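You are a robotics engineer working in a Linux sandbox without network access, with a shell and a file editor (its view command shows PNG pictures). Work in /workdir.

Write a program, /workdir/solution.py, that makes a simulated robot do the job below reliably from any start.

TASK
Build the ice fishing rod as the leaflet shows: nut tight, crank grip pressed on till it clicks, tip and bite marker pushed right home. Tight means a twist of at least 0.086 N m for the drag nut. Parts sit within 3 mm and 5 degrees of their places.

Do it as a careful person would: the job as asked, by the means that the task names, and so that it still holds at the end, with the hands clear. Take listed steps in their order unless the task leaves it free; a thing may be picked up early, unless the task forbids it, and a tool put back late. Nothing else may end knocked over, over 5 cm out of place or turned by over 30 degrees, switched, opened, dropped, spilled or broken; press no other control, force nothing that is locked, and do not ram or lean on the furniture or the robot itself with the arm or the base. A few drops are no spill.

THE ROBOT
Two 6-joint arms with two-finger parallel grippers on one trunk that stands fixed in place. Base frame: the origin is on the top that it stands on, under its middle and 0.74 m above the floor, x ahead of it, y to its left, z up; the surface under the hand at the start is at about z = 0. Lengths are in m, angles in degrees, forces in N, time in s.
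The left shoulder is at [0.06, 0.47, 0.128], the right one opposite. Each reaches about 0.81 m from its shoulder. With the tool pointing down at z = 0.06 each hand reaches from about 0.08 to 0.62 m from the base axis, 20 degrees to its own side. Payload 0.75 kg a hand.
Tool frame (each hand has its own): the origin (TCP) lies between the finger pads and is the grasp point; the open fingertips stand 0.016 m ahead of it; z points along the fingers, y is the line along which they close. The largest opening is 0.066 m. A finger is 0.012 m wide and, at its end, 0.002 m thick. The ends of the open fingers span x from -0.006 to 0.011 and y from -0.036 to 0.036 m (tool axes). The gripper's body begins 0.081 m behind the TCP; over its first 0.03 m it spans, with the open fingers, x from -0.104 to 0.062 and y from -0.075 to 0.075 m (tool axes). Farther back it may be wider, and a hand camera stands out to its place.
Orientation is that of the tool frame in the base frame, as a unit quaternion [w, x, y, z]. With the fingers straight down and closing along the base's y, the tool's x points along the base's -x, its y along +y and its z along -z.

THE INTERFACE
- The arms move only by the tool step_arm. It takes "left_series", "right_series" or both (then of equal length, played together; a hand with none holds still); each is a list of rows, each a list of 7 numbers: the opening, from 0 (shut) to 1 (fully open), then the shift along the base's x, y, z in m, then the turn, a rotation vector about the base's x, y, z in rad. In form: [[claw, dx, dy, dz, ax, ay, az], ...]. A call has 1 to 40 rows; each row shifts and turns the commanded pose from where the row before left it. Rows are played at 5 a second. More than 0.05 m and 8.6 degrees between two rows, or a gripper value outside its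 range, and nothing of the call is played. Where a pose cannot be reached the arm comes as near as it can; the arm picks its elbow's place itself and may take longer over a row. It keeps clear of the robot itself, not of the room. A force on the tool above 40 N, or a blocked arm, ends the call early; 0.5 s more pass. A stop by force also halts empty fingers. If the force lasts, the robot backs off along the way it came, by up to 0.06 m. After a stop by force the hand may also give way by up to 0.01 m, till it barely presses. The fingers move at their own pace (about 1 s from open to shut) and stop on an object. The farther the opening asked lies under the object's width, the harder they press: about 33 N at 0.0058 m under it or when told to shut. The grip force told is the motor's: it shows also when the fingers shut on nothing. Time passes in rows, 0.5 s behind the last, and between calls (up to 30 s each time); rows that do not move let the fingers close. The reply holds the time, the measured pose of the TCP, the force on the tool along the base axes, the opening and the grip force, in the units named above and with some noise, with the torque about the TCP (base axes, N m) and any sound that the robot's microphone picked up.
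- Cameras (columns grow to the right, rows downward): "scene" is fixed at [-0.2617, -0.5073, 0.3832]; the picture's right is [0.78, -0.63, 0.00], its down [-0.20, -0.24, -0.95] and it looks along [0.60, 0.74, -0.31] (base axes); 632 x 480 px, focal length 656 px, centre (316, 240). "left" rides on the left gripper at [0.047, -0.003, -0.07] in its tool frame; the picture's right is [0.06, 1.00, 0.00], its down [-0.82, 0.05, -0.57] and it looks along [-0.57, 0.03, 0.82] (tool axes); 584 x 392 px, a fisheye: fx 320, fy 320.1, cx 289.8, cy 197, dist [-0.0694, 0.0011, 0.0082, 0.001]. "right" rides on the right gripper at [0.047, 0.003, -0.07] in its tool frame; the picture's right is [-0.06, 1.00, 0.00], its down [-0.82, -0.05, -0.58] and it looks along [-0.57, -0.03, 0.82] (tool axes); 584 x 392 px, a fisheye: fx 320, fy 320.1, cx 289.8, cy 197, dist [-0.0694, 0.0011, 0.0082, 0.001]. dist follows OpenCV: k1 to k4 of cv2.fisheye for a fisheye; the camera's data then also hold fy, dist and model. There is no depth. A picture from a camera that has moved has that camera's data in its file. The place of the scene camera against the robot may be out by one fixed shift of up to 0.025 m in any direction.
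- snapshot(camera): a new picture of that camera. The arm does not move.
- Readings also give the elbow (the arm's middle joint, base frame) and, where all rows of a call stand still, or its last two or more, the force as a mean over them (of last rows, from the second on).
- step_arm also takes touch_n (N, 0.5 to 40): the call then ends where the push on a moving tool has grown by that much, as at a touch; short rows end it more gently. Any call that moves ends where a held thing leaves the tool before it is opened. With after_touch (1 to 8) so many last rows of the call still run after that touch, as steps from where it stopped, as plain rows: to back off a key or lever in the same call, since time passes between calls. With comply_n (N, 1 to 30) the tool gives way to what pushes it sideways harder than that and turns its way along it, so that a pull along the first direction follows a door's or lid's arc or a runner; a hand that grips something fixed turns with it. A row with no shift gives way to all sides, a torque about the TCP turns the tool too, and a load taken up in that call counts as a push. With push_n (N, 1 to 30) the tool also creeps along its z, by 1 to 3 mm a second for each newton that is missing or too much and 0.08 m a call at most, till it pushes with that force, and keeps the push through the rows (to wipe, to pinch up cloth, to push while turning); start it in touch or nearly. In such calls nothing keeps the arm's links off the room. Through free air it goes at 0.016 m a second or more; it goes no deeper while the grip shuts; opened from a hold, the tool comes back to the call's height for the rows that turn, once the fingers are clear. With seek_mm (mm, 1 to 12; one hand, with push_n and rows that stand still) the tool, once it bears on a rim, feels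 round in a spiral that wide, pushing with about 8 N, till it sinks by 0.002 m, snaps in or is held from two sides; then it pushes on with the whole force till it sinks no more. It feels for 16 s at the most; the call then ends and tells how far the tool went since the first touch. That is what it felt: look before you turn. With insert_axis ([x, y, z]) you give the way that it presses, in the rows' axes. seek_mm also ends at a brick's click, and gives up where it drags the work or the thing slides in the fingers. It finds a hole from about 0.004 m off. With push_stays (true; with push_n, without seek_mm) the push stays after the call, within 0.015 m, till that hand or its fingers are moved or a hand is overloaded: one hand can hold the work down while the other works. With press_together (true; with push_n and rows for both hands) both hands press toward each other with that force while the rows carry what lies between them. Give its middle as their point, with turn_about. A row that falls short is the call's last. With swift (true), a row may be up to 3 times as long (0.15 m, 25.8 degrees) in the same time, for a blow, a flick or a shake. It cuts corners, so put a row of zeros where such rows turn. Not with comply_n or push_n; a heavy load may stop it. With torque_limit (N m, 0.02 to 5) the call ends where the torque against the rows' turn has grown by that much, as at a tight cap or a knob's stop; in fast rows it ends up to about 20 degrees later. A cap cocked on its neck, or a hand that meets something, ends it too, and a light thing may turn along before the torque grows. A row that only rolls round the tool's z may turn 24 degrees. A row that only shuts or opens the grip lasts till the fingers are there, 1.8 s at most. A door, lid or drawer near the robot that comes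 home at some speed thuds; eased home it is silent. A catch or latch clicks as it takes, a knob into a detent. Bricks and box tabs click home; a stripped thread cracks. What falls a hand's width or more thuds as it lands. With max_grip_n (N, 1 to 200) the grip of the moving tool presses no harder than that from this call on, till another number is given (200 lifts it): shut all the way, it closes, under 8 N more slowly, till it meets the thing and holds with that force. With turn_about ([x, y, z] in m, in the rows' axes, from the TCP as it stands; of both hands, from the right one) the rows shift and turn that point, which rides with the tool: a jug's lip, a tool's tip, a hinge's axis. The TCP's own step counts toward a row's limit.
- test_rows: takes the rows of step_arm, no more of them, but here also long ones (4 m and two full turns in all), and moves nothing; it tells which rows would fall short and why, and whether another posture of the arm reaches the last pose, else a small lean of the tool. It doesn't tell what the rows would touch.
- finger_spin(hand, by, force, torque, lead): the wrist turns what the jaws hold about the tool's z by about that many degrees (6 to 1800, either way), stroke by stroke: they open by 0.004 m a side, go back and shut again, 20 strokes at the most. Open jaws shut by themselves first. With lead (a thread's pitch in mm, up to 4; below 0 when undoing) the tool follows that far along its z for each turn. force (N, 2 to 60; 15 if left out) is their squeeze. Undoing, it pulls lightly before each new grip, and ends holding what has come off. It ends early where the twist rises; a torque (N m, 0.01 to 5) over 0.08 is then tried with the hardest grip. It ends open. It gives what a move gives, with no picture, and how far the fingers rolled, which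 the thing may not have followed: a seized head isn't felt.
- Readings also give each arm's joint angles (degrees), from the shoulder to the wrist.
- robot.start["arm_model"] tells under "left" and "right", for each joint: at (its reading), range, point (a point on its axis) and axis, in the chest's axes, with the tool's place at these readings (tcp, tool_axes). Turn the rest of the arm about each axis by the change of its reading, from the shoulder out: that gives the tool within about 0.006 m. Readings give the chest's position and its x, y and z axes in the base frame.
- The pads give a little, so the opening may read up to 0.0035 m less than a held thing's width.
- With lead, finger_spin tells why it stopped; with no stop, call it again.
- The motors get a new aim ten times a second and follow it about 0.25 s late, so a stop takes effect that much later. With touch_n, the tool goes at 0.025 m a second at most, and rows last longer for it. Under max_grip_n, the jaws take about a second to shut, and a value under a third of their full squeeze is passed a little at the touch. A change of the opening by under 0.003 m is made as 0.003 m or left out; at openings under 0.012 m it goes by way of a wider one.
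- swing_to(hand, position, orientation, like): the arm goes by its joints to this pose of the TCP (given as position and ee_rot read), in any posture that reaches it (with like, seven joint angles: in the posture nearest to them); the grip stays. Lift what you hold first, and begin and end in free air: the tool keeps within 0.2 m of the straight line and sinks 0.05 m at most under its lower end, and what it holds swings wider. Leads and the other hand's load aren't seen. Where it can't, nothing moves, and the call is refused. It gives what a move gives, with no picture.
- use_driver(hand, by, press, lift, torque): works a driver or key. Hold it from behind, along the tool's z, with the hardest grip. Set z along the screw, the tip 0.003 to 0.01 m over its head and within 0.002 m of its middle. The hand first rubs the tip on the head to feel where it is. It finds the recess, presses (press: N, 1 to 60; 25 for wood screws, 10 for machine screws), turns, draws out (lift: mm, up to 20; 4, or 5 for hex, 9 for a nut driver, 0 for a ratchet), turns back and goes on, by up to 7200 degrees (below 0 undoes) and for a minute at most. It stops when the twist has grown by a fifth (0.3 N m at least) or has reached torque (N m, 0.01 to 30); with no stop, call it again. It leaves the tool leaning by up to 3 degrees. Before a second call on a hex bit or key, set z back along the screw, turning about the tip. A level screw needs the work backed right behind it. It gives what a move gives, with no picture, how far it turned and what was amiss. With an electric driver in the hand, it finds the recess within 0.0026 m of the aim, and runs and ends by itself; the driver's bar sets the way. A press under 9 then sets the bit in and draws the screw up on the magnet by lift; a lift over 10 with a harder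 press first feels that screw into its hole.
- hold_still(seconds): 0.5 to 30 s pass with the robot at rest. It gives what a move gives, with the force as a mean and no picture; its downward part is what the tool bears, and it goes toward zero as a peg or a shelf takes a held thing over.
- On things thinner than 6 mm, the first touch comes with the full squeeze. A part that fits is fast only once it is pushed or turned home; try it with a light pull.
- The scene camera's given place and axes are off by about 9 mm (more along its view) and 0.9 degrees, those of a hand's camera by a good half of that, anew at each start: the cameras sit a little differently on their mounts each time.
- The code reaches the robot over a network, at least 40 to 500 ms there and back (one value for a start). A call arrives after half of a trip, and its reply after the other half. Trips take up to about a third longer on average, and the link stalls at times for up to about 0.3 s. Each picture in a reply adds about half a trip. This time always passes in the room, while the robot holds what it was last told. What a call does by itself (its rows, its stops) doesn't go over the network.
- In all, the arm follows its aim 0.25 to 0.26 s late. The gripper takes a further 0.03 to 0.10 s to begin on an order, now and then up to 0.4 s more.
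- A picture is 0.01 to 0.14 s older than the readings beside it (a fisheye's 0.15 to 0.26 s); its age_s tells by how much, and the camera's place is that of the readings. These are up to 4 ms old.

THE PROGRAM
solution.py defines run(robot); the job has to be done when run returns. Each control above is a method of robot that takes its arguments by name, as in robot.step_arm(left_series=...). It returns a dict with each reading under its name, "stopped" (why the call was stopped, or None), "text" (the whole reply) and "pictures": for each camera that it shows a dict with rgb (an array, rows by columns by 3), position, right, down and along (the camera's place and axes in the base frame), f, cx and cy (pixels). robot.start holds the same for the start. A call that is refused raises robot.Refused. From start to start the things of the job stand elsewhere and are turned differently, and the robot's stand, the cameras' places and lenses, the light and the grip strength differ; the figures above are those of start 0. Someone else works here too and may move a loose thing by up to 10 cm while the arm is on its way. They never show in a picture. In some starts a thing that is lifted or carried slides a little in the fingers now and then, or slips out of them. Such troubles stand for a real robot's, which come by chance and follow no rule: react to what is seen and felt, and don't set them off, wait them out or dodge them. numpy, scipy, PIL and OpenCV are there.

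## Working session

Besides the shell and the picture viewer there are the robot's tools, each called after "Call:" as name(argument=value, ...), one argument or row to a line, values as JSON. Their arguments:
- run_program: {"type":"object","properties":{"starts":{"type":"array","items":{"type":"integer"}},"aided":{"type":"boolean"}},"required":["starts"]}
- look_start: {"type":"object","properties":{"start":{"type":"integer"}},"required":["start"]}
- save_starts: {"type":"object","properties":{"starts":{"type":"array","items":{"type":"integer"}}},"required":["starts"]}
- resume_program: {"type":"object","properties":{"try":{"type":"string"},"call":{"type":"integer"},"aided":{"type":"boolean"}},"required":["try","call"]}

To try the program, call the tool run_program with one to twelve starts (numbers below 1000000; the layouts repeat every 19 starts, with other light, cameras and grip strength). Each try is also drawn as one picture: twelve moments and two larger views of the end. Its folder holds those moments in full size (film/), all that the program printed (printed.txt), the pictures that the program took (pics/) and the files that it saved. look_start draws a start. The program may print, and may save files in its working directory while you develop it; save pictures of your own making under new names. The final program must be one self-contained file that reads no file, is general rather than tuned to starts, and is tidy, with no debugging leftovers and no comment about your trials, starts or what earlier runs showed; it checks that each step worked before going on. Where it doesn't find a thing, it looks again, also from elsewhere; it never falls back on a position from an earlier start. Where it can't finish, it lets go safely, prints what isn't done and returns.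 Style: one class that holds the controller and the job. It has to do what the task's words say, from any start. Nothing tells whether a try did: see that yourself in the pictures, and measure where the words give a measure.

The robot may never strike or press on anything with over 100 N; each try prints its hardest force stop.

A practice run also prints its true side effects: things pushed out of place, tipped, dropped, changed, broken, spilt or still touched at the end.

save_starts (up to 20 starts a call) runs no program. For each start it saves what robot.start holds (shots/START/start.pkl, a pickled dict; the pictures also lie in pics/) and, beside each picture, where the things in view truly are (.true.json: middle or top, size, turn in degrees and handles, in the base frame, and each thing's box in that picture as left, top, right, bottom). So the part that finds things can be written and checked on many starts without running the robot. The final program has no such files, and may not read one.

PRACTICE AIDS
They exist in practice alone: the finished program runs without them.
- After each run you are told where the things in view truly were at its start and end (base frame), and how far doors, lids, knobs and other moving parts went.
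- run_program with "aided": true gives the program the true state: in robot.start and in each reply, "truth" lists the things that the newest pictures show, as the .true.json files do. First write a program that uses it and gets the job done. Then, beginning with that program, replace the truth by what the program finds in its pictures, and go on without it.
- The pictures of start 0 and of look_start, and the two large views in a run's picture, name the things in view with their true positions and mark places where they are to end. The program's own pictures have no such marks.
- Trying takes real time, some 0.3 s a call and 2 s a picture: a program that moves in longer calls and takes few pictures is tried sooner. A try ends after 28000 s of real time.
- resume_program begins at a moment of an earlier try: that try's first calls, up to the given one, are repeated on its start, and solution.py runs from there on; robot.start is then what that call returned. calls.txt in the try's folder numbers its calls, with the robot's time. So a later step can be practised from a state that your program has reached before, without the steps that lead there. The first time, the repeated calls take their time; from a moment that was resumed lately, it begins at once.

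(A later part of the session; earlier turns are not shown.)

```bash
cd /workdir && sed -n 420,700p src/job.py
```

```text
        for _ in range(2):
            self.read(self.robot.hold_still(seconds=0.5))
            readings.append(self.reply[arm.name + '_torque'][2])
        return np.mean(readings)

    def tighten_nut(self):
        """Screw the nut down stroke by stroke with the right wrist, while the left hand holds the handle."""
        nut, handle, arm = self.parts['nut'], self.handle, self.right
        self.hold_handle()
        arm.grip = 40 * MM
        self.travel(arm, self.round_nut(0.05))
        self.find(arm, handle)
        self.move(arm, self.round_nut(0.016), MM)
        running, tight = [], False
        for _ in range(14):
            self.look(arm)
            self.track(handle)
            self.track(nut)
            if np.any(np.abs(difference(self.round_nut(), arm.frame, np.zeros(3))[:3]) > np.array([1.5, 1.5, 2.5]) * MM):
                self.move(arm, self.round_nut(), 0.8 * MM, step=0.006)
                self.centre(arm)
            self.jaws(arm, 0)
            if abs(arm.width - nut.width + MM) > 3 * MM:
                raise Mishap('the fingers did not close on the nut')
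            if self.roll(arm, STROKE / 2 - 25 * DEG, torque_limit=0.1):
                running.append(self.twist(arm))
            else:
                for _ in range(8):
                    self.roll(arm, arm.joints[5] + 4 * DEG)
                    twist = self.twist(arm)
                    print('    twist', round(twist, 3), np.round(running, 3), arm.joints[5] / DEG)
                    tight = twist > np.median(running or [0.03]) + 0.15
                    if tight:
                        break
            self.jaws(arm, 31 * MM)
            self.loosen(handle, (1, 1, 0.5), (0.4, 0.4, 1))
            self.loosen(nut, (0, 0, 1), (0, 0, 0))
            if tight:
                break
            self.roll(arm, -STROKE / 2)
        self.let_go(arm, 8 * MM, 0.03)
        self.release_handle()
        self.find(arm, handle)
        self.loosen(nut, (0, 0, 1), (0, 0, 0))
        if not (tight and self.track(nut) and nut.frame[2, 3] < NUT_HOME + 2.5 * MM):
            raise Mishap('the drag nut is not down and tight')

    # ------------------------------------------------------------ the crank

    def find_pin(self, arm):
        """Look straight down on the spool and turn its frame's x toward the pin."""
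        spool, handle = self.parts['spool'], self.handle
        arm.grip = OPENING
        for tool in self.view_poses(arm, handle.frame[:3, 3]):
            self.travel(arm, tool)
            self.find(arm, handle)
            if self.track(spool):
                angle, clear = pin_bearing(self.view, self.where(spool), self.pieces(spool))
                if clear > 0.15:
                    spool.frame = spool.frame @ pose(rot_z(angle))
                    return
        raise Mishap("the spool's pin is not seen")

    def crank_grasp(self, frame):
        """The tool pose that takes the lying crank grip aslant from its closed end, so that it can be stood up."""
        crank = self.parts['crank']
        return pointing(carry(frame, crank.grip_spot), yaw_of(crank, frame), 47 * DEG) @ offset(-4.5 * MM, 0, -13 * MM)

    def lay_out_crank(self, target):
        """Lay the crank grip down where, and turned so that, a hand can take it aslant and bring it to the target."""
        crank, shape, places = self.parts['crank'], hand_shape(27 * MM), []
        for arm in self.arms:
            frame = resting(crank, np.zeros(3), 0)
            fitting = self.plan_spin(arm, inverse(self.crank_grasp(frame)) @ frame, target, crank.width + 6 * MM)
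            pieces = self.obstacles(arm, crank)
            for spot, gap in self.free_spots(arm, crank) if fitting else ():
                for yaw in SPINS[::2]:
                    frame = resting(crank, spot, yaw)
                    strain = self.ease(arm, self.crank_grasp(frame), shape, pieces)
                    if strain is not None:
                        places.append((fitting[0] + strain - gap / 0.06, frame))
        places = [frame for _, frame in sorted(places, key=lambda entry: entry[0])]

        def cost_of(arm, hold, count=12):
            pieces = self.obstacles(arm, crank)
            for rank, place in enumerate(places[:count]):
                strain = self.ease(arm, place @ inverse(hold), shape, pieces)
                if strain is not None:
                    yield strain + 0.1 * rank, place

        def suits(arm, hold):
            return min((cost for cost, _ in cost_of(arm, hold)), default=None)

        arm = self.pick(crank, lambda: self.plan_grasp(crank, self.arms, self.grasps(crank), suits))
        options = list(cost_of(arm, crank.frame, 100))
        if not options:
            raise Mishap('the crank grip cannot be laid out as it is held')
        self.put_down(arm, min(options, key=lambda entry: entry[0])[1])

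    def fit_crank(self, crank):
        """Stand the crank grip on the spool's pin and press it down till it clicks."""
        if not self.mounted(crank):
            if crank.carrier is None:
                self.find_pin(self.right)
            if crank.carrier is None or crank.frame[2, 2] > -0.35:
                self.lay_out_crank(self.place_of(crank))
            arm = self.fetch(crank, lambda part: [(0, self.crank_grasp(part.frame))], self.arms)
            self.travel(arm, self.before_mouth(arm, 0.02))
            self.loosen(self.handle, (2, 2, 0), (0, 0, 2))
            self.clicked = False
            self.feed(arm, 1.5 * MM)
            self.leave_on(arm)
            self.find(arm, self.handle)
            if not self.track(crank):
                raise Mishap('the crank grip is not seen on its pin')
        if not self.clicked:
            self.press_down(self.view.arm, crank)

    def press_down(self, arm, crank):
        """Press on the crank grip's top with both fingertips, harder and harder, till it clicks."""
        top = carry(self.where(crank), (0, 0, CRANK_LENGTH))
        tools = [pointing(top, yaw) @ offset(-PAD_MIDDLE, 0, -FINGER_END) for yaw in SPINS]
        tool, arm.grip = self.easiest(arm, tools, 20 * MM, crank)[0], 20 * MM
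        self.travel(arm, offset(z=0.015) @ tool)
        self.find(arm, self.handle)
        if not self.track(crank):
            raise Mishap('the crank grip is not seen on its pin')
        tool = offset(*(carry(self.where(crank), (0, 0, CRANK_LENGTH)) - top)) @ tool
        self.jaws(arm, 3.5 * MM)
        for leeway in np.linspace(1, 2, 5) * MM:
            self.move(arm, offset(z=2.5 * MM) @ tool, 0.6 * MM)
            self.advance(arm, offset(z=-2 * MM) @ tool, -UP, 1.5 * MM)
            if np.linalg.norm((arm.frame - tool)[:2, 3]) < leeway:
                break
            self.move(arm, offset(z=3 * MM) @ arm.frame, free=False)
        touch = arm.told
        for force in range(20, 80, 7):
            if self.clicked or self.reply[arm.name + '_force'][2] > 33 or not self.command(self.pushing(arm, touch, -force * UP)):
                break
            print('   press', force, self.reply[arm.name + '_force'], (inverse(tool) @ arm.frame)[:3, 3] / MM, self.clicked)
        self.centre(arm)
        self.move(arm, offset(z=0.02) @ arm.frame, free=False)
        if not self.clicked:
            raise Mishap('the crank grip has not clicked')

    # ------------------------------------------------------------ the tip and the marker

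    def sight_tip(self, arm):
        """Look at the tip's thin end from above."""
        tip = self.parts['tip']
        end = self.where(tip) @ offset(z=TIP_LENGTH)
        self.travel(arm, pointing(end[:3, 3], heading(end[:3, 2])) @ offset(-0.03, 0.025, -0.04))
        self.look(arm)
        self.loosen(tip, (0, 0, 0), (0.5, 0.5, 0.5))
        if not self.track(tip):
            raise Mishap('the tip is not where it was')

    def squeeze(self, force):
        """Push with that force with the right hand, and against it with the left one."""
        self.command({**self.pushing(self.right, self.right.told, force), **self.pushing(self.left, self.left.told, -force)})

    def push_home(self, part):
        """Push the part in the right hand against the handle in the left one. Tell whether it stopped at its seat."""
        way, seat = -self.place_of(part)[:3, 2], self.place_of(part)[:3, 3] - self.left.frame[:3, 3]
        left, start = np.inf, self.left.frame
        for force in (6, 11, 16, 16, 16, 16, 16, 16):
            self.squeeze(force * way)
            before, left = left, (self.left.frame[:3, 3] + seat - self.where(part)[:3, 3]) @ way
            print('   push', force, round(left / MM, 1), self.reply['right_force'], self.reply['left_force'])
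            if left < -6 * MM or force > 15 and before - left < 0.4 * MM:
                break
        self.squeeze(0 * way)
        self.handle.frame = offset(*(self.left.frame - start)[:2, 3]) @ self.handle.frame
        return -6 * MM < left < 3 * MM

    def push_on(self, part):
        """Push the tip into the socket, or the marker onto the tip, while the left hand holds the handle."""
        arm, home = self.right, False
        if self.mounted(part):
            self.hold_handle()
            self.regrip(arm, part)
            home = self.push_home(part)
            if not home:
                self.back_out(arm)
        else:
            self.fetch(part, self.grasps, [arm])
            self.travel(arm, self.raised(arm, self.before_mouth(arm, 0.045)))
            self.hold_handle()
        if not home:
            if part.base.lying:
                self.sight_tip(arm)
            self.travel(arm, self.before_mouth(arm, 0.013))
            self.feed(arm, finish=self.push_home)
        self.leave_on(arm)
        self.release_handle()
        if not self.mounted(part) or (inverse(part.seat) @ part.frame)[2, 3] > 2.5 * MM:
            raise Mishap(f'the {part.title} is not home')

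    def regrip(self, arm, part):
        """Take hold of the tip or the marker where it sits on the rod."""
        arm.grip = part.width + 14 * MM
        for height in (0.03, 0.012, 0):
            frame = self.where(part)
            tool = pointing(carry(frame, part.grip_spot), heading(frame[:3, 2])) @ offset(-part.grip_aside, 0, -part.grip_depth - height)
            (self.travel if height > 0.02 else self.move)(arm, tool)
            self.move(arm, tool, 0.7 * MM)
            self.look(arm)
            self.track(part.base)
            self.track(part)
        self.grip(arm, part)

    # ------------------------------------------------------------ the job

    def fit_nut(self, nut):
        self.slip_on(nut)
        self.tighten_nut()

    def recover(self):
        """After a mishap, take note of what has left the fingers, free the handle and rise."""
        self.read(self.robot.hold_still(seconds=1.0))
        for arm in (self.right, self.left):
            part = arm.holds
            if part is not None and part.carrier is None:
                self.release_handle()
            elif part is not None and not self.has(arm, part):
                self.set_down(part, self.where(part), 0.03, 1.0)
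                arm.holds = None
            if arm.holds is None and not arm.grip:
                self.jaws(arm, arm.width + 10 * MM)
            self.move(arm, self.raised(arm, arm.frame), step=0.01, free=False)
        for arm in self.arms:
            if arm.holds:
                arm.holds.hitches += 1
                if arm.holds.hitches > 1:
                    self.put_aside(arm)
        if self.handle.carrier is None and self.handle.frame is not None:
            arm = min(self.arms, key=lambda arm: (arm.holds is None, arm.parked))
            self.travel(arm, self.view_poses(arm, self.handle.frame[:3, 3], 0.115)[0])
            self.loosen(self.handle, (5, 5, 0), (0, 0, 5))
            self.find(arm, self.handle)

    def attempt(self, step, *arguments):
        """Try a step till it works. Tell whether it did."""
        for tries in range(ATTEMPTS):
            try:
                if tries:
                    self.recover()
                step(*arguments)
                return True
            except (Mishap, self.robot.Refused) as mishap:
                print('trouble:', mishap)
        return False

    def take_step(self, step, part):
        """Take one step, with the handle in a good place and nothing else in the hands."""
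        if not any(arm.holds is part for arm in self.arms):
            self.lay_out_handle(self.handle)
        step(part)

    def clear_hands(self):
        for arm in self.arms:
            if arm.holds:
                self.put_aside(arm)
            self.park(arm)

    def build(self):
        """Take the leaflet's steps in their order, then clear the hands and tell what is left undone."""
        steps = {'handle': self.lay_out_handle, 'cork': self.slip_on, 'spool': self.slip_on, 'brass': self.slip_on,
                 'nut': self.fit_nut, 'crank': self.fit_crank, 'tip': self.push_on, 'marker': self.push_on}
        undone = list(steps)
        self.attempt(self.survey, list(self.parts.values()))
        while undone and self.attempt(self.take_step, steps[undone[0]], self.parts[undone[0]]):
            undone.pop(0)
        if undone:
            self.attempt(self.recover)
        self.attempt(self.clear_hands)
        print('Not done: ' + ', '.join(self.parts[name].title for name in undone) if undone else 'The rod is built.')


def run(robot):
    RodBuilder(robot).build()
```

```bash
cd /workdir && cat src/parts.py src/wrap.py exp/drop.py exp/all.py
```

```text
# ---------------------------------------------------------------- the parts

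LYING = pose(rot_y(90 * DEG))
ROD_AXIS = offset(z=13.6 * MM) @ LYING
SHOULDER, SPINDLE_TOP, SOCKET_MOUTH = 25.5 * MM, 40.5 * MM, 84.3 * MM
PIN_RADIUS, PIN_TOP, SPOOL_TOP = 22.6 * MM, 24 * MM, 13 * MM
CRANK_LENGTH, TIP_LENGTH = 25 * MM, 200 * MM
JOINTS = {  # the part that takes it, the frame of the mouth on that part, how deep it goes, how much is left to a push
    'cork': ('handle', offset(z=SPINDLE_TOP), 32.5 * MM, 10 * MM),
    'spool': ('handle', offset(z=SPINDLE_TOP), 29.5 * MM, 4 * MM),
    'brass': ('handle', offset(z=SPINDLE_TOP), 16.1 * MM, 2 * MM),
    'nut': ('handle', offset(z=SPINDLE_TOP), 7.5 * MM, 2 * MM),
    'crank': ('spool', offset(x=PIN_RADIUS, z=PIN_TOP), 10 * MM, 4.5 * MM),
    'tip': ('handle', offset(x=SOCKET_MOUTH) @ ROD_AXIS, 31 * MM, 20 * MM),
    'marker': ('tip', offset(z=TIP_LENGTH), 18 * MM, 13.5 * MM)}
REACHES = (10, 7, 5, 3, 2, 2)
SPINS = np.arange(0, 360, 15) * DEG
POST, FOOT = lathe(None, [(0, 60), (400, 60)], sides=12), lathe(None, [(0, 112), (60, 112)], sides=16)
BOARD, TIP_REST = block(None, (-115, -30, 0), (85, 30, 8)), block(None, (-7, -62, 0), (183, 18, 8))
SURVEY_POSES = [  # x, y, yaw and lean of a hand: together they show all of the table that the arms reach
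    (0.17, 0.22, 180, -12), (0.27, 0.26, 180, 0), (0.33, 0.26, 180, 8), (0.12, 0.05, 180, -24), (0.17, -0.14, 180, -12),
    (0.3, -0.14, 180, 4), (0.34, -0.14, 135, -12), (0.3, -0.22, 90, -24), (0.12, -0.2, 180, -24), (0.3, -0.38, 90, -24),
    (0.34, -0.38, 180, -24), (0.34, 0.46, 180, -24), (0.34, 0.38, 225, -12), (0.3, 0.3, 270, -24), (0.3, 0.05, 180, -12)]


def make_part(title, solids, middle, colour, area, levels, lying=False, width=0.0, grip=(0, 0, 0, 0), tilt=1, least=0.6):
    """A part: its shape, and for finding it its main colour, that colour's area and its middle's heights at rest."""
    return Record(title=title, solids=solids, middle=np.array(middle) * MM, colour=colour, area=area * MM * MM,
                  levels=np.array(levels) * MM, lying=lying, width=width * MM, skin=skin(solids),
                  grip_spot=np.array([0, 0, grip[0]]) * MM, grip_depth=grip[1] * MM, grip_aside=grip[2] * MM,
                  grip_above=grip[3] * MM, tilt=tilt, least=least, laid_out=2 if colour in ('black', 'white') else 1,
                  frame=None, carrier=None, home=None, touched=False, merit=0.0, missed=[], hitches=0)


def make_parts():
    """All parts, each with z along its own axis and the origin at the end that goes on first."""
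    def face(colour, height, radius):
        return lathe(colour, [(height - 0.05, radius), (height + 0.05, radius)], sides=24)

    handle = [lathe('green', [(0, 35), (6, 35), (7.1, 33.9)], sides=48),
              block('green', (31.1, -10.6, -0.5), (52.3, 10.6, 24.7), 2.2),
              block('green', (-50.2, -11.9, -0.5), (-32.2, 11.9, 25.5), 2.2),
              lathe('green', [(50, 9.55), (83.7, 9.55), (84.3, 9)], ROD_AXIS),
              lathe('cork', [(-150.3, 11.4), (-144.7, 13.6), (-100, 14.1), (-49.7, 12.3)], ROD_AXIS),
              lathe(None, [(7, 4), (25.5, 4), (39, 3.2), (40.5, 2)], sides=12)]
    spool = [lathe('red', [(11.8, 29.3), (13, 29.3)], sides=48), lathe('red', [(0, 29.3), (1.3, 29.3)], sides=48),
             lathe('line', [(1.3, 27.3), (11.8, 27.3)]), face('hole', 13, 4.27)]
    nut = [lathe('black', [(4, 12.55), (12.7, 12.55), (14, 11.2)]), lathe(None, [(0, 7), (4, 7)], sides=12),
           face('brass', 14, 5.45)]
    tip = [lathe('black', [(0, 2.4), (1.3, 3.95), (30.5, 3.95)]), lathe('black', [(30.2, 6.8), (55.2, 6.8), (60, 3.4)]),
           lathe('yellow', [(59.5, 2.26), (199, 1.8), (200.5, 1)], sides=16)]
    marker = [lathe('orange', [(0, 5.45), (24.1, 5.45), (27, 3)]), lathe(None, [(27, 1.3), (51, 1.3)], sides=8),
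              lathe('red', [(50.9, 1.9), (52.4, 3.4), (56.2, 3.4), (57.7, 1.9)], sides=16)]
    crank = [lathe('white', [(0, 6.02), (22.1, 6.5), (25, 5.25)]), face('end', 25, 5.25)]
    cork = [lathe('cork', [(0, 15.95), (3, 15.95)]), face('hole', 3, 4.7)]
    brass = [lathe('brass', [(0, 10.8), (2, 10.8)]), face('hole', 2, 4.85)]
    parts = {
        'handle': make_part('handle', handle, (8, 0, 12), 'green', 5200, [12], False, 23.8, (0, 16, 3, 16), 0.3),
        'cork': make_part('cork washer', cork, (0, 0, 1.5), 'cork', 760, [19.5, 9.5, 1.5], False, 32, (1.5, 12.5, 3, 8), 1.5, 0.72),
        'spool': make_part('spool', spool, (0, 0, 11), 'red', 2700, [11], False, 58, (4, 16, 3, 13), 0.3),
        'brass': make_part('brass washer', brass, (0, 0, 1), 'brass', 320, [19, 9, 1], False, 22, (1, 13, 3, 8), 1.5),
        'nut': make_part('drag nut', nut, (0, 0, 10), 'black', 520, [10, 18], False, 25, (8, 16, 0, 10), 1),
        'crank': make_part('crank grip', crank, (0, 0, 12.5), 'white', 300, [6.5, 14.5], True, 13, (14, 12.8, 3, 12), 5, 0.45),
        'tip': make_part('tip', tip, (0, 0, 45), 'yellow', 620, [20, 6], True, 14, (44, 11, 3, 14), 0.5),
        'marker': make_part('bite marker', marker, (0, 0, 13), 'orange', 290, [20, 5.5], True, 11, (17, 12, 3, 12), 2)}
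    for name, (base, mouth, depth, spare) in JOINTS.items():
        vars(parts[name]).update(base=parts[base], mouth=mouth, depth=depth, spare=spare, seat=mouth @ offset(z=-depth))
    return parts


def resting(part, spot, yaw):
    """The frame of a part that rests level with its middle at that spot."""
    rotation = rot_z(yaw) @ (LYING[:3, :3] if part.lying else np.eye(3))
    return pose(rotation, spot - rotation @ part.middle)


def yaw_of(part, frame):
    return heading(frame[:3, 2 if part.lying else 0])


def colour_map(view, colour):
    """How much each pixel looks like that colour, from 0 to 1; white counts where it outshines its surroundings."""
    if colour not in view.maps:
        tone = tones(view.rgb)
        view.maps[colour] = np.exp(-0.25 * unlike(colour, tone) ** 2)
        if colour == 'white':
            light = cv2.GaussianBlur(tone[..., 0] + 2 * tone[..., 2], (0, 0), 1)
            stride = int(np.clip(2 / view.pose[2, 3], 4, 22))
            around = cv2.resize(percentile_filter(light[::stride, ::stride], 70, 13), light.shape[::-1])
            view.maps[colour] = np.clip((light - around) / 0.2, 0, 1) * (unlike(colour, tone) < 2)
    return view.maps[colour].astype(np.float32)


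def slide(view, part, frame, span, others=()):
    """Move a frame across the line of sight to where its outline fits the picture's borders best."""
    marks = outline(view, part.solids, frame, others, 120)
    if len(marks.points) < 10:
        return frame
    steps = np.linspace(-span, span, 31)
    shifts = np.stack(np.meshgrid(steps, steps), -1).reshape(-1, 2)
    pixels, gap = marks.pixels[:, None] + shifts, max(2, span / 20) * marks.normals[:, None]
    inner, outer = sample(view.rgb, pixels - gap), sample(view.rgb, pixels + gap)
    clear, _ = clearness(marks, inner, outer, (outer - inner) / 6)
    total = np.mean(clear * sample(view.free, pixels), 0) - 0.1 * np.linalg.norm(shifts, axis=1) / span
    middle = carry(frame, marks.points).mean(0)
    ray = to_rays(view, to_pixels(view, middle) + shifts[np.argmax(total)])
    return offset(*(view.pose[:3, 3] + ray * np.linalg.norm(middle - view.pose[:3, 3]) - middle)) @ frame


def blob_guesses(view, part):
    """Frames in which the part might rest, from patches of its colour that have about its size."""
    mask = ((colour_map(view, part.colour) > 0.45) * view.free).astype(np.uint8)
    count, labels, stats, _ = cv2.connectedComponentsWithStats(cv2.morphologyEx(mask, cv2.MORPH_CLOSE, np.ones((3, 3))))
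    eye, found = view.pose[:3, 3], []
    for label in np.flatnonzero(stats[1:, cv2.CC_STAT_AREA] > 25) + 1:
        spots = to_level(view, np.argwhere(labels == label)[:, ::-1], part.levels[0])
        centre = spots.mean(0)
        distance = np.linalg.norm(centre - eye)
        size = len(spots) * (distance / view.focal[0]) ** 2 * np.sqrt(distance / abs(eye[2] - centre[2])) / part.area
        if not (0.25 < size < 2.5 and distance < min(0.55, 1.8 * eye[2])):
            continue
        way = np.append(np.linalg.eigh(np.cov(spots[:, :2].T))[1][:, 1], 0)
        if part.colour == 'yellow':
            guesses = [resting(part, centre + side * way * shift, heading(side * way)) for side in (1, -1)
                       for along in [(spots - centre) @ way * side] for shift in (along.min() - 0.015, along.max() - 0.155)]
        else:
            sides = (1, -1) if part.lying or part.colour == 'green' else (1,)
            guesses = [resting(part, centre, heading(side * way)) for side in sides]
        found.append((abs(np.log(size)), guesses))
    return [guess for _, guesses in sorted(found, key=lambda entry: entry[0])[:6] for guess in guesses]


def fit_near(view, part, expected, spread, span, others, pivot=None):
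    """The best fit from several first guesses round the expected frame; a held part may have swung on its pivot."""
    def rating(found):
        drift = difference(found.frame, expected, part.middle)
        return found.score - 0.08 * np.log1p(drift @ firmness @ drift / 4)

    slid, firmness = slide(view, part, expected, span, others), np.linalg.inv(spread)
    fits = [fit(view, part, guess, expected, firmness, others, reaches)
            for guess, reaches in ((slid, REACHES), (slid, REACHES[3:]), (expected, REACHES[2:]))]
    if max(found.score for found in fits) < 0.75:
        swings = [np.zeros(3)] if pivot is None else [pivot * angle * DEG for angle in (0, -24, -10, 10, 24)]
        for swung in swings:
            guess = change(expected, np.r_[0, 0, 0, swung], carry(expected, part.grip_spot))
            guess = slide(view, part, guess, span + 25, others)
            fits += [fit(view, part, guess, expected, firmness / 10, others, reaches) for reaches in ((14, *REACHES), REACHES[2:])]
    return max(fits, key=rating)


def fit_resting(view, part, guess, span, others=()):
    """Fit a part that lies about level, starting near the guess."""
    frame = slide(view, part, guess, span, others)
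    prior = resting(part, carry(frame, part.middle), yaw_of(part, frame))
    firmness = firm(0.015, 2 * DEG, 15 * DEG, rise=0.006)
    found = max((fit(view, part, prior, prior, firmness, others, reaches) for reaches in (REACHES, REACHES[3:])),
                key=lambda found: found.score)
    height = carry(found.frame, part.middle)[2]
    distance = np.linalg.norm(found.frame[:3, 3] - view.pose[:3, 3])
    if np.abs(height - part.levels).min() > 0.012 + 0.05 * distance:
        found.score = 0.0
    found.merit = merit(view, part, found) if found.score else 0.0
    return found


def merit(view, part, found):
    """How surely a fit is that part, with nothing else to go by: all its colours seen, bordered and filled."""
    marks, shares = found.marks, []
    for colour in {piece.colour for piece in part.solids} & set(PALETTE):
        own = marks.inside == colour
        if own.sum() < 3:
            return 0.0
        shares.append(found.support[own].mean() * min(1.0, 0.35 + own.sum() / np.sum(marks.wanted == colour)))
    own = marks.inside == part.colour
    fill = 2 * sample(colour_map(view, part.colour), (marks.pixels[own] - 2 * marks.normals[own])[None]).mean()
    if part.colour == 'white':
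        fill = (outshines(view, found.frame) - 0.03) / 0.08 * (found.seen > 0.8)
    return np.sqrt(min(shares) * np.mean(shares)) * np.clip(fill, 0, 1)


def lightness(view, points):
    return tones(sample(view.rgb, to_pixels(view, np.asarray(points))[None])[0])[:, 0]


def outshines(view, crank):
    """By how much the lying crank grip is brighter than what lies beside it and beyond its ends, at the least."""
    middle, along = carry(crank, (0, 0, CRANK_LENGTH / 2)), crank[:3, 2]
    across, spread = unit(np.cross(along, middle - view.pose[:3, 3])), np.linspace(-1, 1, 9)[:, None] * MM
    own = np.percentile(lightness(view, np.vstack([middle + 9 * spread * along + k * MM * across for k in (-3, 0, 3)])), 70)
    sides = [middle + 10 * spread * along + side * 9 * MM * across for side in (-1, 1)]
    sides += [middle + 4 * spread * across + side * 17.5 * MM * along for side in (-1, 1)]
    return own - max(lightness(view, points).mean() for points in sides)


def wrong_way_round(view, crank):
    """Whether the crank grip shows its hole at the end taken to be closed, or none at the end taken to be open."""
    eye = carry(inverse(crank), view.pose[:3, 3])
    end = UP * CRANK_LENGTH * (eye[2] > 0)
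    sight = unit(eye - end)
    across = unit(np.cross(sight, UP))
    spots = np.array([end + MM * (a * across + b * np.cross(across, sight)) for a in (-0.6, 0, 0.6) for b in np.arange(-1.5, 1.6, 0.25)])
    left, middle, right = (np.mean([lightness(view, carry(crank, spots + k * MM * across)) for k in shifts], 0)
                           for shifts in ((-3.8, -3.2), (-0.8, 0, 0.8), (3.2, 3.8)))
    dark, distance = (np.minimum(left, right) - middle).max(), np.linalg.norm(eye - end)
    return sight[2] > 0.15 and distance < 0.22 and dark > 0.22 or sight[2] < -0.3 and distance < 0.15 and dark < 0.15


def pin_bearing(view, spool, others):
    """The angle about the spool's axis at which its pin stands out against its face, and how clearly."""
    angles = np.arange(0, 360, 0.5) * DEG
    across = np.array([-1.2, 0, 1.2, -3.4, -2.8, 2.8, 3.4]) * MM
    stick = np.array([(PIN_RADIUS, y, z) for y in across for z in np.linspace(SPOOL_TOP + 3 * MM, PIN_TOP - 0.5 * MM, 6)])
    pixels = to_pixels(view, carry(spool, np.array([stick @ rot_z(angle).T for angle in angles])))
    eye, rays = view.pose[:3, 3], to_rays(view, pixels.reshape(-1, 2))
    face = lathe(None, [(12.9, 28.3), (13, 28.3)])
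    valid = (first_hit(eye, rays, [(face, spool)] + others)[0] == 0).reshape(pixels.shape[:2]) * sample(view.free, pixels)
    tone = tones(sample(view.rgb, pixels)).reshape(len(angles), len(across), -1, 3)
    valid = valid.reshape(tone.shape[:3])
    beside = np.sum(tone[:, 3:] * valid[:, 3:, :, None], (1, 2)) / (valid[:, 3:].sum((1, 2))[:, None] + 1e-6)
    odd = np.linalg.norm((tone - beside[:, None, None]) * (0.6, 1, 0.5), axis=-1) * valid
    score = odd[:, :3].sum((1, 2)) / 18 - odd[:, 3:].sum((1, 2)) / (valid[:, 3:].sum((1, 2)) + 1e-6)
    score *= valid[:, 3:].mean((1, 2)) > 0.4
    apart = wrap(angles - angles[np.argmax(score)])
    peak = np.maximum(score - 0.5 * score.max(), 0) * (np.abs(apart) < 8 * DEG)
    return angles[np.argmax(score)] + peak @ apart / (peak.sum() + 1e-9), score.max() - score[np.abs(apart) > 15 * DEG].max()


# ======== dev wrapper
import pickle, os, sys, time, traceback
_log=open('log.txt','w'); _print=print
def print(*a,**k):
    k.pop('file',None); _print(*a,file=_log,**k); _log.flush()
    if a and str(a[0]).startswith(('trouble','Not done','The rod')): _print(*[str(x)[:90] for x in a])
np.set_printoptions(suppress=True, linewidth=220, precision=1)
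TRUTH={'handle':'rod handle','cork':'cork washer','spool':'red line spool','brass':'brass washer','nut':'drag nut','crank':'crank grip','tip':'yellow rod tip','marker':'bite marker'}
def truth_frame(name,t):
    c=np.array(t['centre']); R=rot_z(t['yaw']*DEG); z0=t['foot_top_z'][0]
    if name=='handle': return pose(R,(c+R@[0.033,0,0])*[1,1,0])
    if name=='tip': return pose(R@rot_y(np.pi/2),c-R@[0.1,0,0])
    if name=='marker': return pose(R@rot_y(np.pi/2),c-R@[0.029,0,0])
    if name=='crank': R=R@rot_y(-t['tilt']*DEG); return pose(R,c-R@[0,0,0.0125])
    return pose(R,[c[0],c[1],z0])
class Spy:
    def __init__(s, robot): s.r=robot; s.start=robot.start; s.Refused=robot.Refused; s.n=0; s.truth={}; s.pic=None; s.npic=0
    def __getattr__(s, name):
        f=getattr(s.r,name)
        def g(**k):
            s.n+=1; r=f(**k)
            t=r.get('truth') or []
            if isinstance(t,dict): t=t.get('things',[])
            if name=='snapshot': s.pic=list(r['pictures'].values())[0]; s.npic+=1; s.truth={}
            for x in t: s.truth[x['name']]=x
            extra=[l for l in r['text'].split('\n') if l.strip() and not l.startswith(('t:','left_','right_','chest','left joints','right joints'))]
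            if name!='snapshot' and (extra or r['stopped']): print(f'  [{s.n}] {name} !!',r['stopped'],extra)
            return r
        return g
_fit=fit; LAST=[]
def fit(*a,**k):
    r=_fit(*a,**k); LAST.append(r); return r
class Dev(RodBuilder):
    def key(s,part): return [k for k,p in s.parts.items() if p is part][0]
    def note(s,kind,part,ok):
        k=s.key(part); r=max(LAST,key=lambda r:getattr(r,'merit',r.score)) if LAST else None
        t=s.robot.truth.get(TRUTH[k]); e=''
        if t is not None and s.known(part):
            d=difference(s.where(part),truth_frame(k,t),part.middle); e=f'err {d[:3]/MM}'+(f' yaw {d[5]/DEG:.1f}' if k in('handle','tip','marker') else '')
        if r is not None and hasattr(r,'marks'): s.marks.append((k,r.marks.pixels,r.support))
        if ok or kind!='search' and r is not None and getattr(r,'seen',0)>0.1:
            h=f' in hand {carry(part.frame,part.grip_spot)/MM} axis {part.frame[:3,2]/DEG}' if any(part.carrier is a for a in s.arms) else f' on handle {part.frame[:3,3]/MM} axis {part.frame[:3,2]/DEG}' if part.carrier is not None else ''
            if t is not None and part.carrier is s.handle: h+=f' TRUE z {t["foot_top_z"]} tilt {t["tilt"]}'
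            print(f'  [{s.robot.n}] p{s.robot.npic} {kind} {k} {"ok" if ok else "FAIL"} {getattr(r,"merit",r.score):.2f}/{getattr(r,"seen",0):.2f} s{getattr(r,"surprise",0):.0f} {e}{h}')
    def flush(s):
        if getattr(s,'shot',None): s.shot['marks']=s.marks; pickle.dump(s.shot,open('p%03d.pkl'%s.shot['n'],'wb'))
        s.shot=None; s.marks=[]
    def look(s,arm):
        s.flush(); v=super().look(arm)
        s.shot=dict(n=s.robot.npic,call=s.robot.n,pic=s.robot.pic,arm=arm.name,tool=arm.frame,mount=arm.mount,width=arm.width,truth=dict(s.robot.truth),told=arm.told,
                    frames={k:s.where(p) for k,p in s.parts.items() if s.known(p)},holds=arm.holds and s.key(arm.holds)); return v
    def track(s,part,*a,**k): LAST.clear(); ok=super().track(part,*a,**k); s.note('track',part,ok); return ok
    def search(s,part,*a,**k): LAST.clear(); ok=super().search(part,*a,**k); s.note('search',part,ok); return ok
    def jaws(s,arm,*a,**k): super().jaws(arm,*a,**k); print(f'  [{s.robot.n}] jaws {arm.name} {arm.grip/MM:.0f} -> {arm.width/MM:.1f} force {s.reply[arm.name+"_gripper_force"]}')
    def grip(s,arm,part,*a,**k):
        print('    before grip',s.key(part),carry(inverse(arm.frame)@s.where(part),part.grip_spot)/MM); return super().grip(arm,part,*a,**k)
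    def command(s,aims,**o):
        before={a.name:a.told for a in s.arms}; r=super().command(aims,**o)
        for a in s.arms:
            if a.name in aims:
                with open('moves.pkl','ab') as f: pickle.dump(dict(n=s.robot.n,arm=a.name,before=before[a.name],told=a.told,lead=a.lead,play=np.c_[0*a.drag,a.drag],ok=r,rows=len(aims[a.name]),grip=a.grip,w=np.r_[s.reply[a.name+'_force'],s.reply[a.name+'_torque']],holds=a.holds is not None),f)
        return r
    def take_step(s,step,part):
        super().take_step(step,part); s.tell(s.key(part)); s.checkpoint(s.key(part))
    def recover(s):
        s.checkpoint(f'r{s.robot.n}'); print(traceback.format_exc() if 0 else '',end=''); super().recover()
    def tell(s,*names):
        for k in names:
            t=s.robot.truth.get(TRUTH[k]); print('    TRUE',k,t and (t['centre'],t['foot_top_z'],'yaw',t['yaw'],'tilt',t['tilt']))
    def checkpoint(s,tag):
        s.flush(); d={k:v for k,v in vars(s).items() if k not in('robot','view','reply')}
        pickle.dump(d,open(f'state_{tag}.pkl','wb')); print(f'== checkpoint {tag} call {s.robot.n} t {s.reply["t"]} zero L {s.errors[:6]/DEG} R {s.errors[12:18]/DEG}')
    @classmethod
    def resume(cls,robot,folder,tag):
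        s=cls.__new__(cls); vars(s).update(pickle.load(open(f'/workdir/runs/{folder}/state_{tag}.pkl','rb'))); s.robot=Spy(robot); s.view=None; s.clicked=False
        fresh=make_parts()
        for k,p in s.parts.items():
            for a,v in vars(fresh[k]).items():
                if a=='base': p.base=s.parts[JOINTS[k][0]]
                elif a not in('frame','carrier','home','touched') or not hasattr(p,a): setattr(p,a,v)
        s.read(s.robot.hold_still(seconds=0.5)); return s
def guarded(s,f):
    try: f(s)
    except Exception as e: print(traceback.format_exc()); _print('EXC',repr(e)[:200])
    s.flush(); print('calls',s.robot.n,'pictures',s.robot.npic,'t',s.reply['t'],'cpu',round(time.process_time()))
class Drop(Dev):
    def command(s,aims,**o):
        arm=[a for a in s.arms if a.name in aims][0]; part=arm.holds; path=aims[arm.name]
        if part is not None and part.carrier is arm and len(path)>=7 and np.linalg.norm((path[-1]-path[0])[:2,3])>0.06 and not getattr(part,'dropped',0):
            part.dropped=1; moving=[i for i,p in enumerate(path) if np.linalg.norm((p-path[0])[:2,3])>0.02]
            rng=np.random.default_rng(int(s.reply['t']*10)); share=rng.uniform(max(moving[0]-1,0)/len(path),0.9); real=s.robot.r.step_arm; left=[]
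            def fake(**k):
                rows=k[arm.name+'_series']; first=int(share*len(rows))
                k[arm.name+'_series']=[[min(1,(arm.width+0.008)/OPENING) if i>=first else r[0],*r[1:]] for i,r in enumerate(rows)]
                return real(**k)
            s.robot.r=Record(step_arm=fake,back=s.robot.r)
            try: super().command(aims,**o)
            finally: s.robot.r=s.robot.r.back
            s.jaws(arm,0); s.robot.snapshot(camera='scene'); s.tell(s.key(part))
            raise Mishap('test drop '+s.key(part))
        return super().command(aims,**o)
def run(robot): guarded(Drop(Spy(robot)),lambda s:s.build())
def run(robot): guarded(Dev(Spy(robot)),lambda s:s.build())
```

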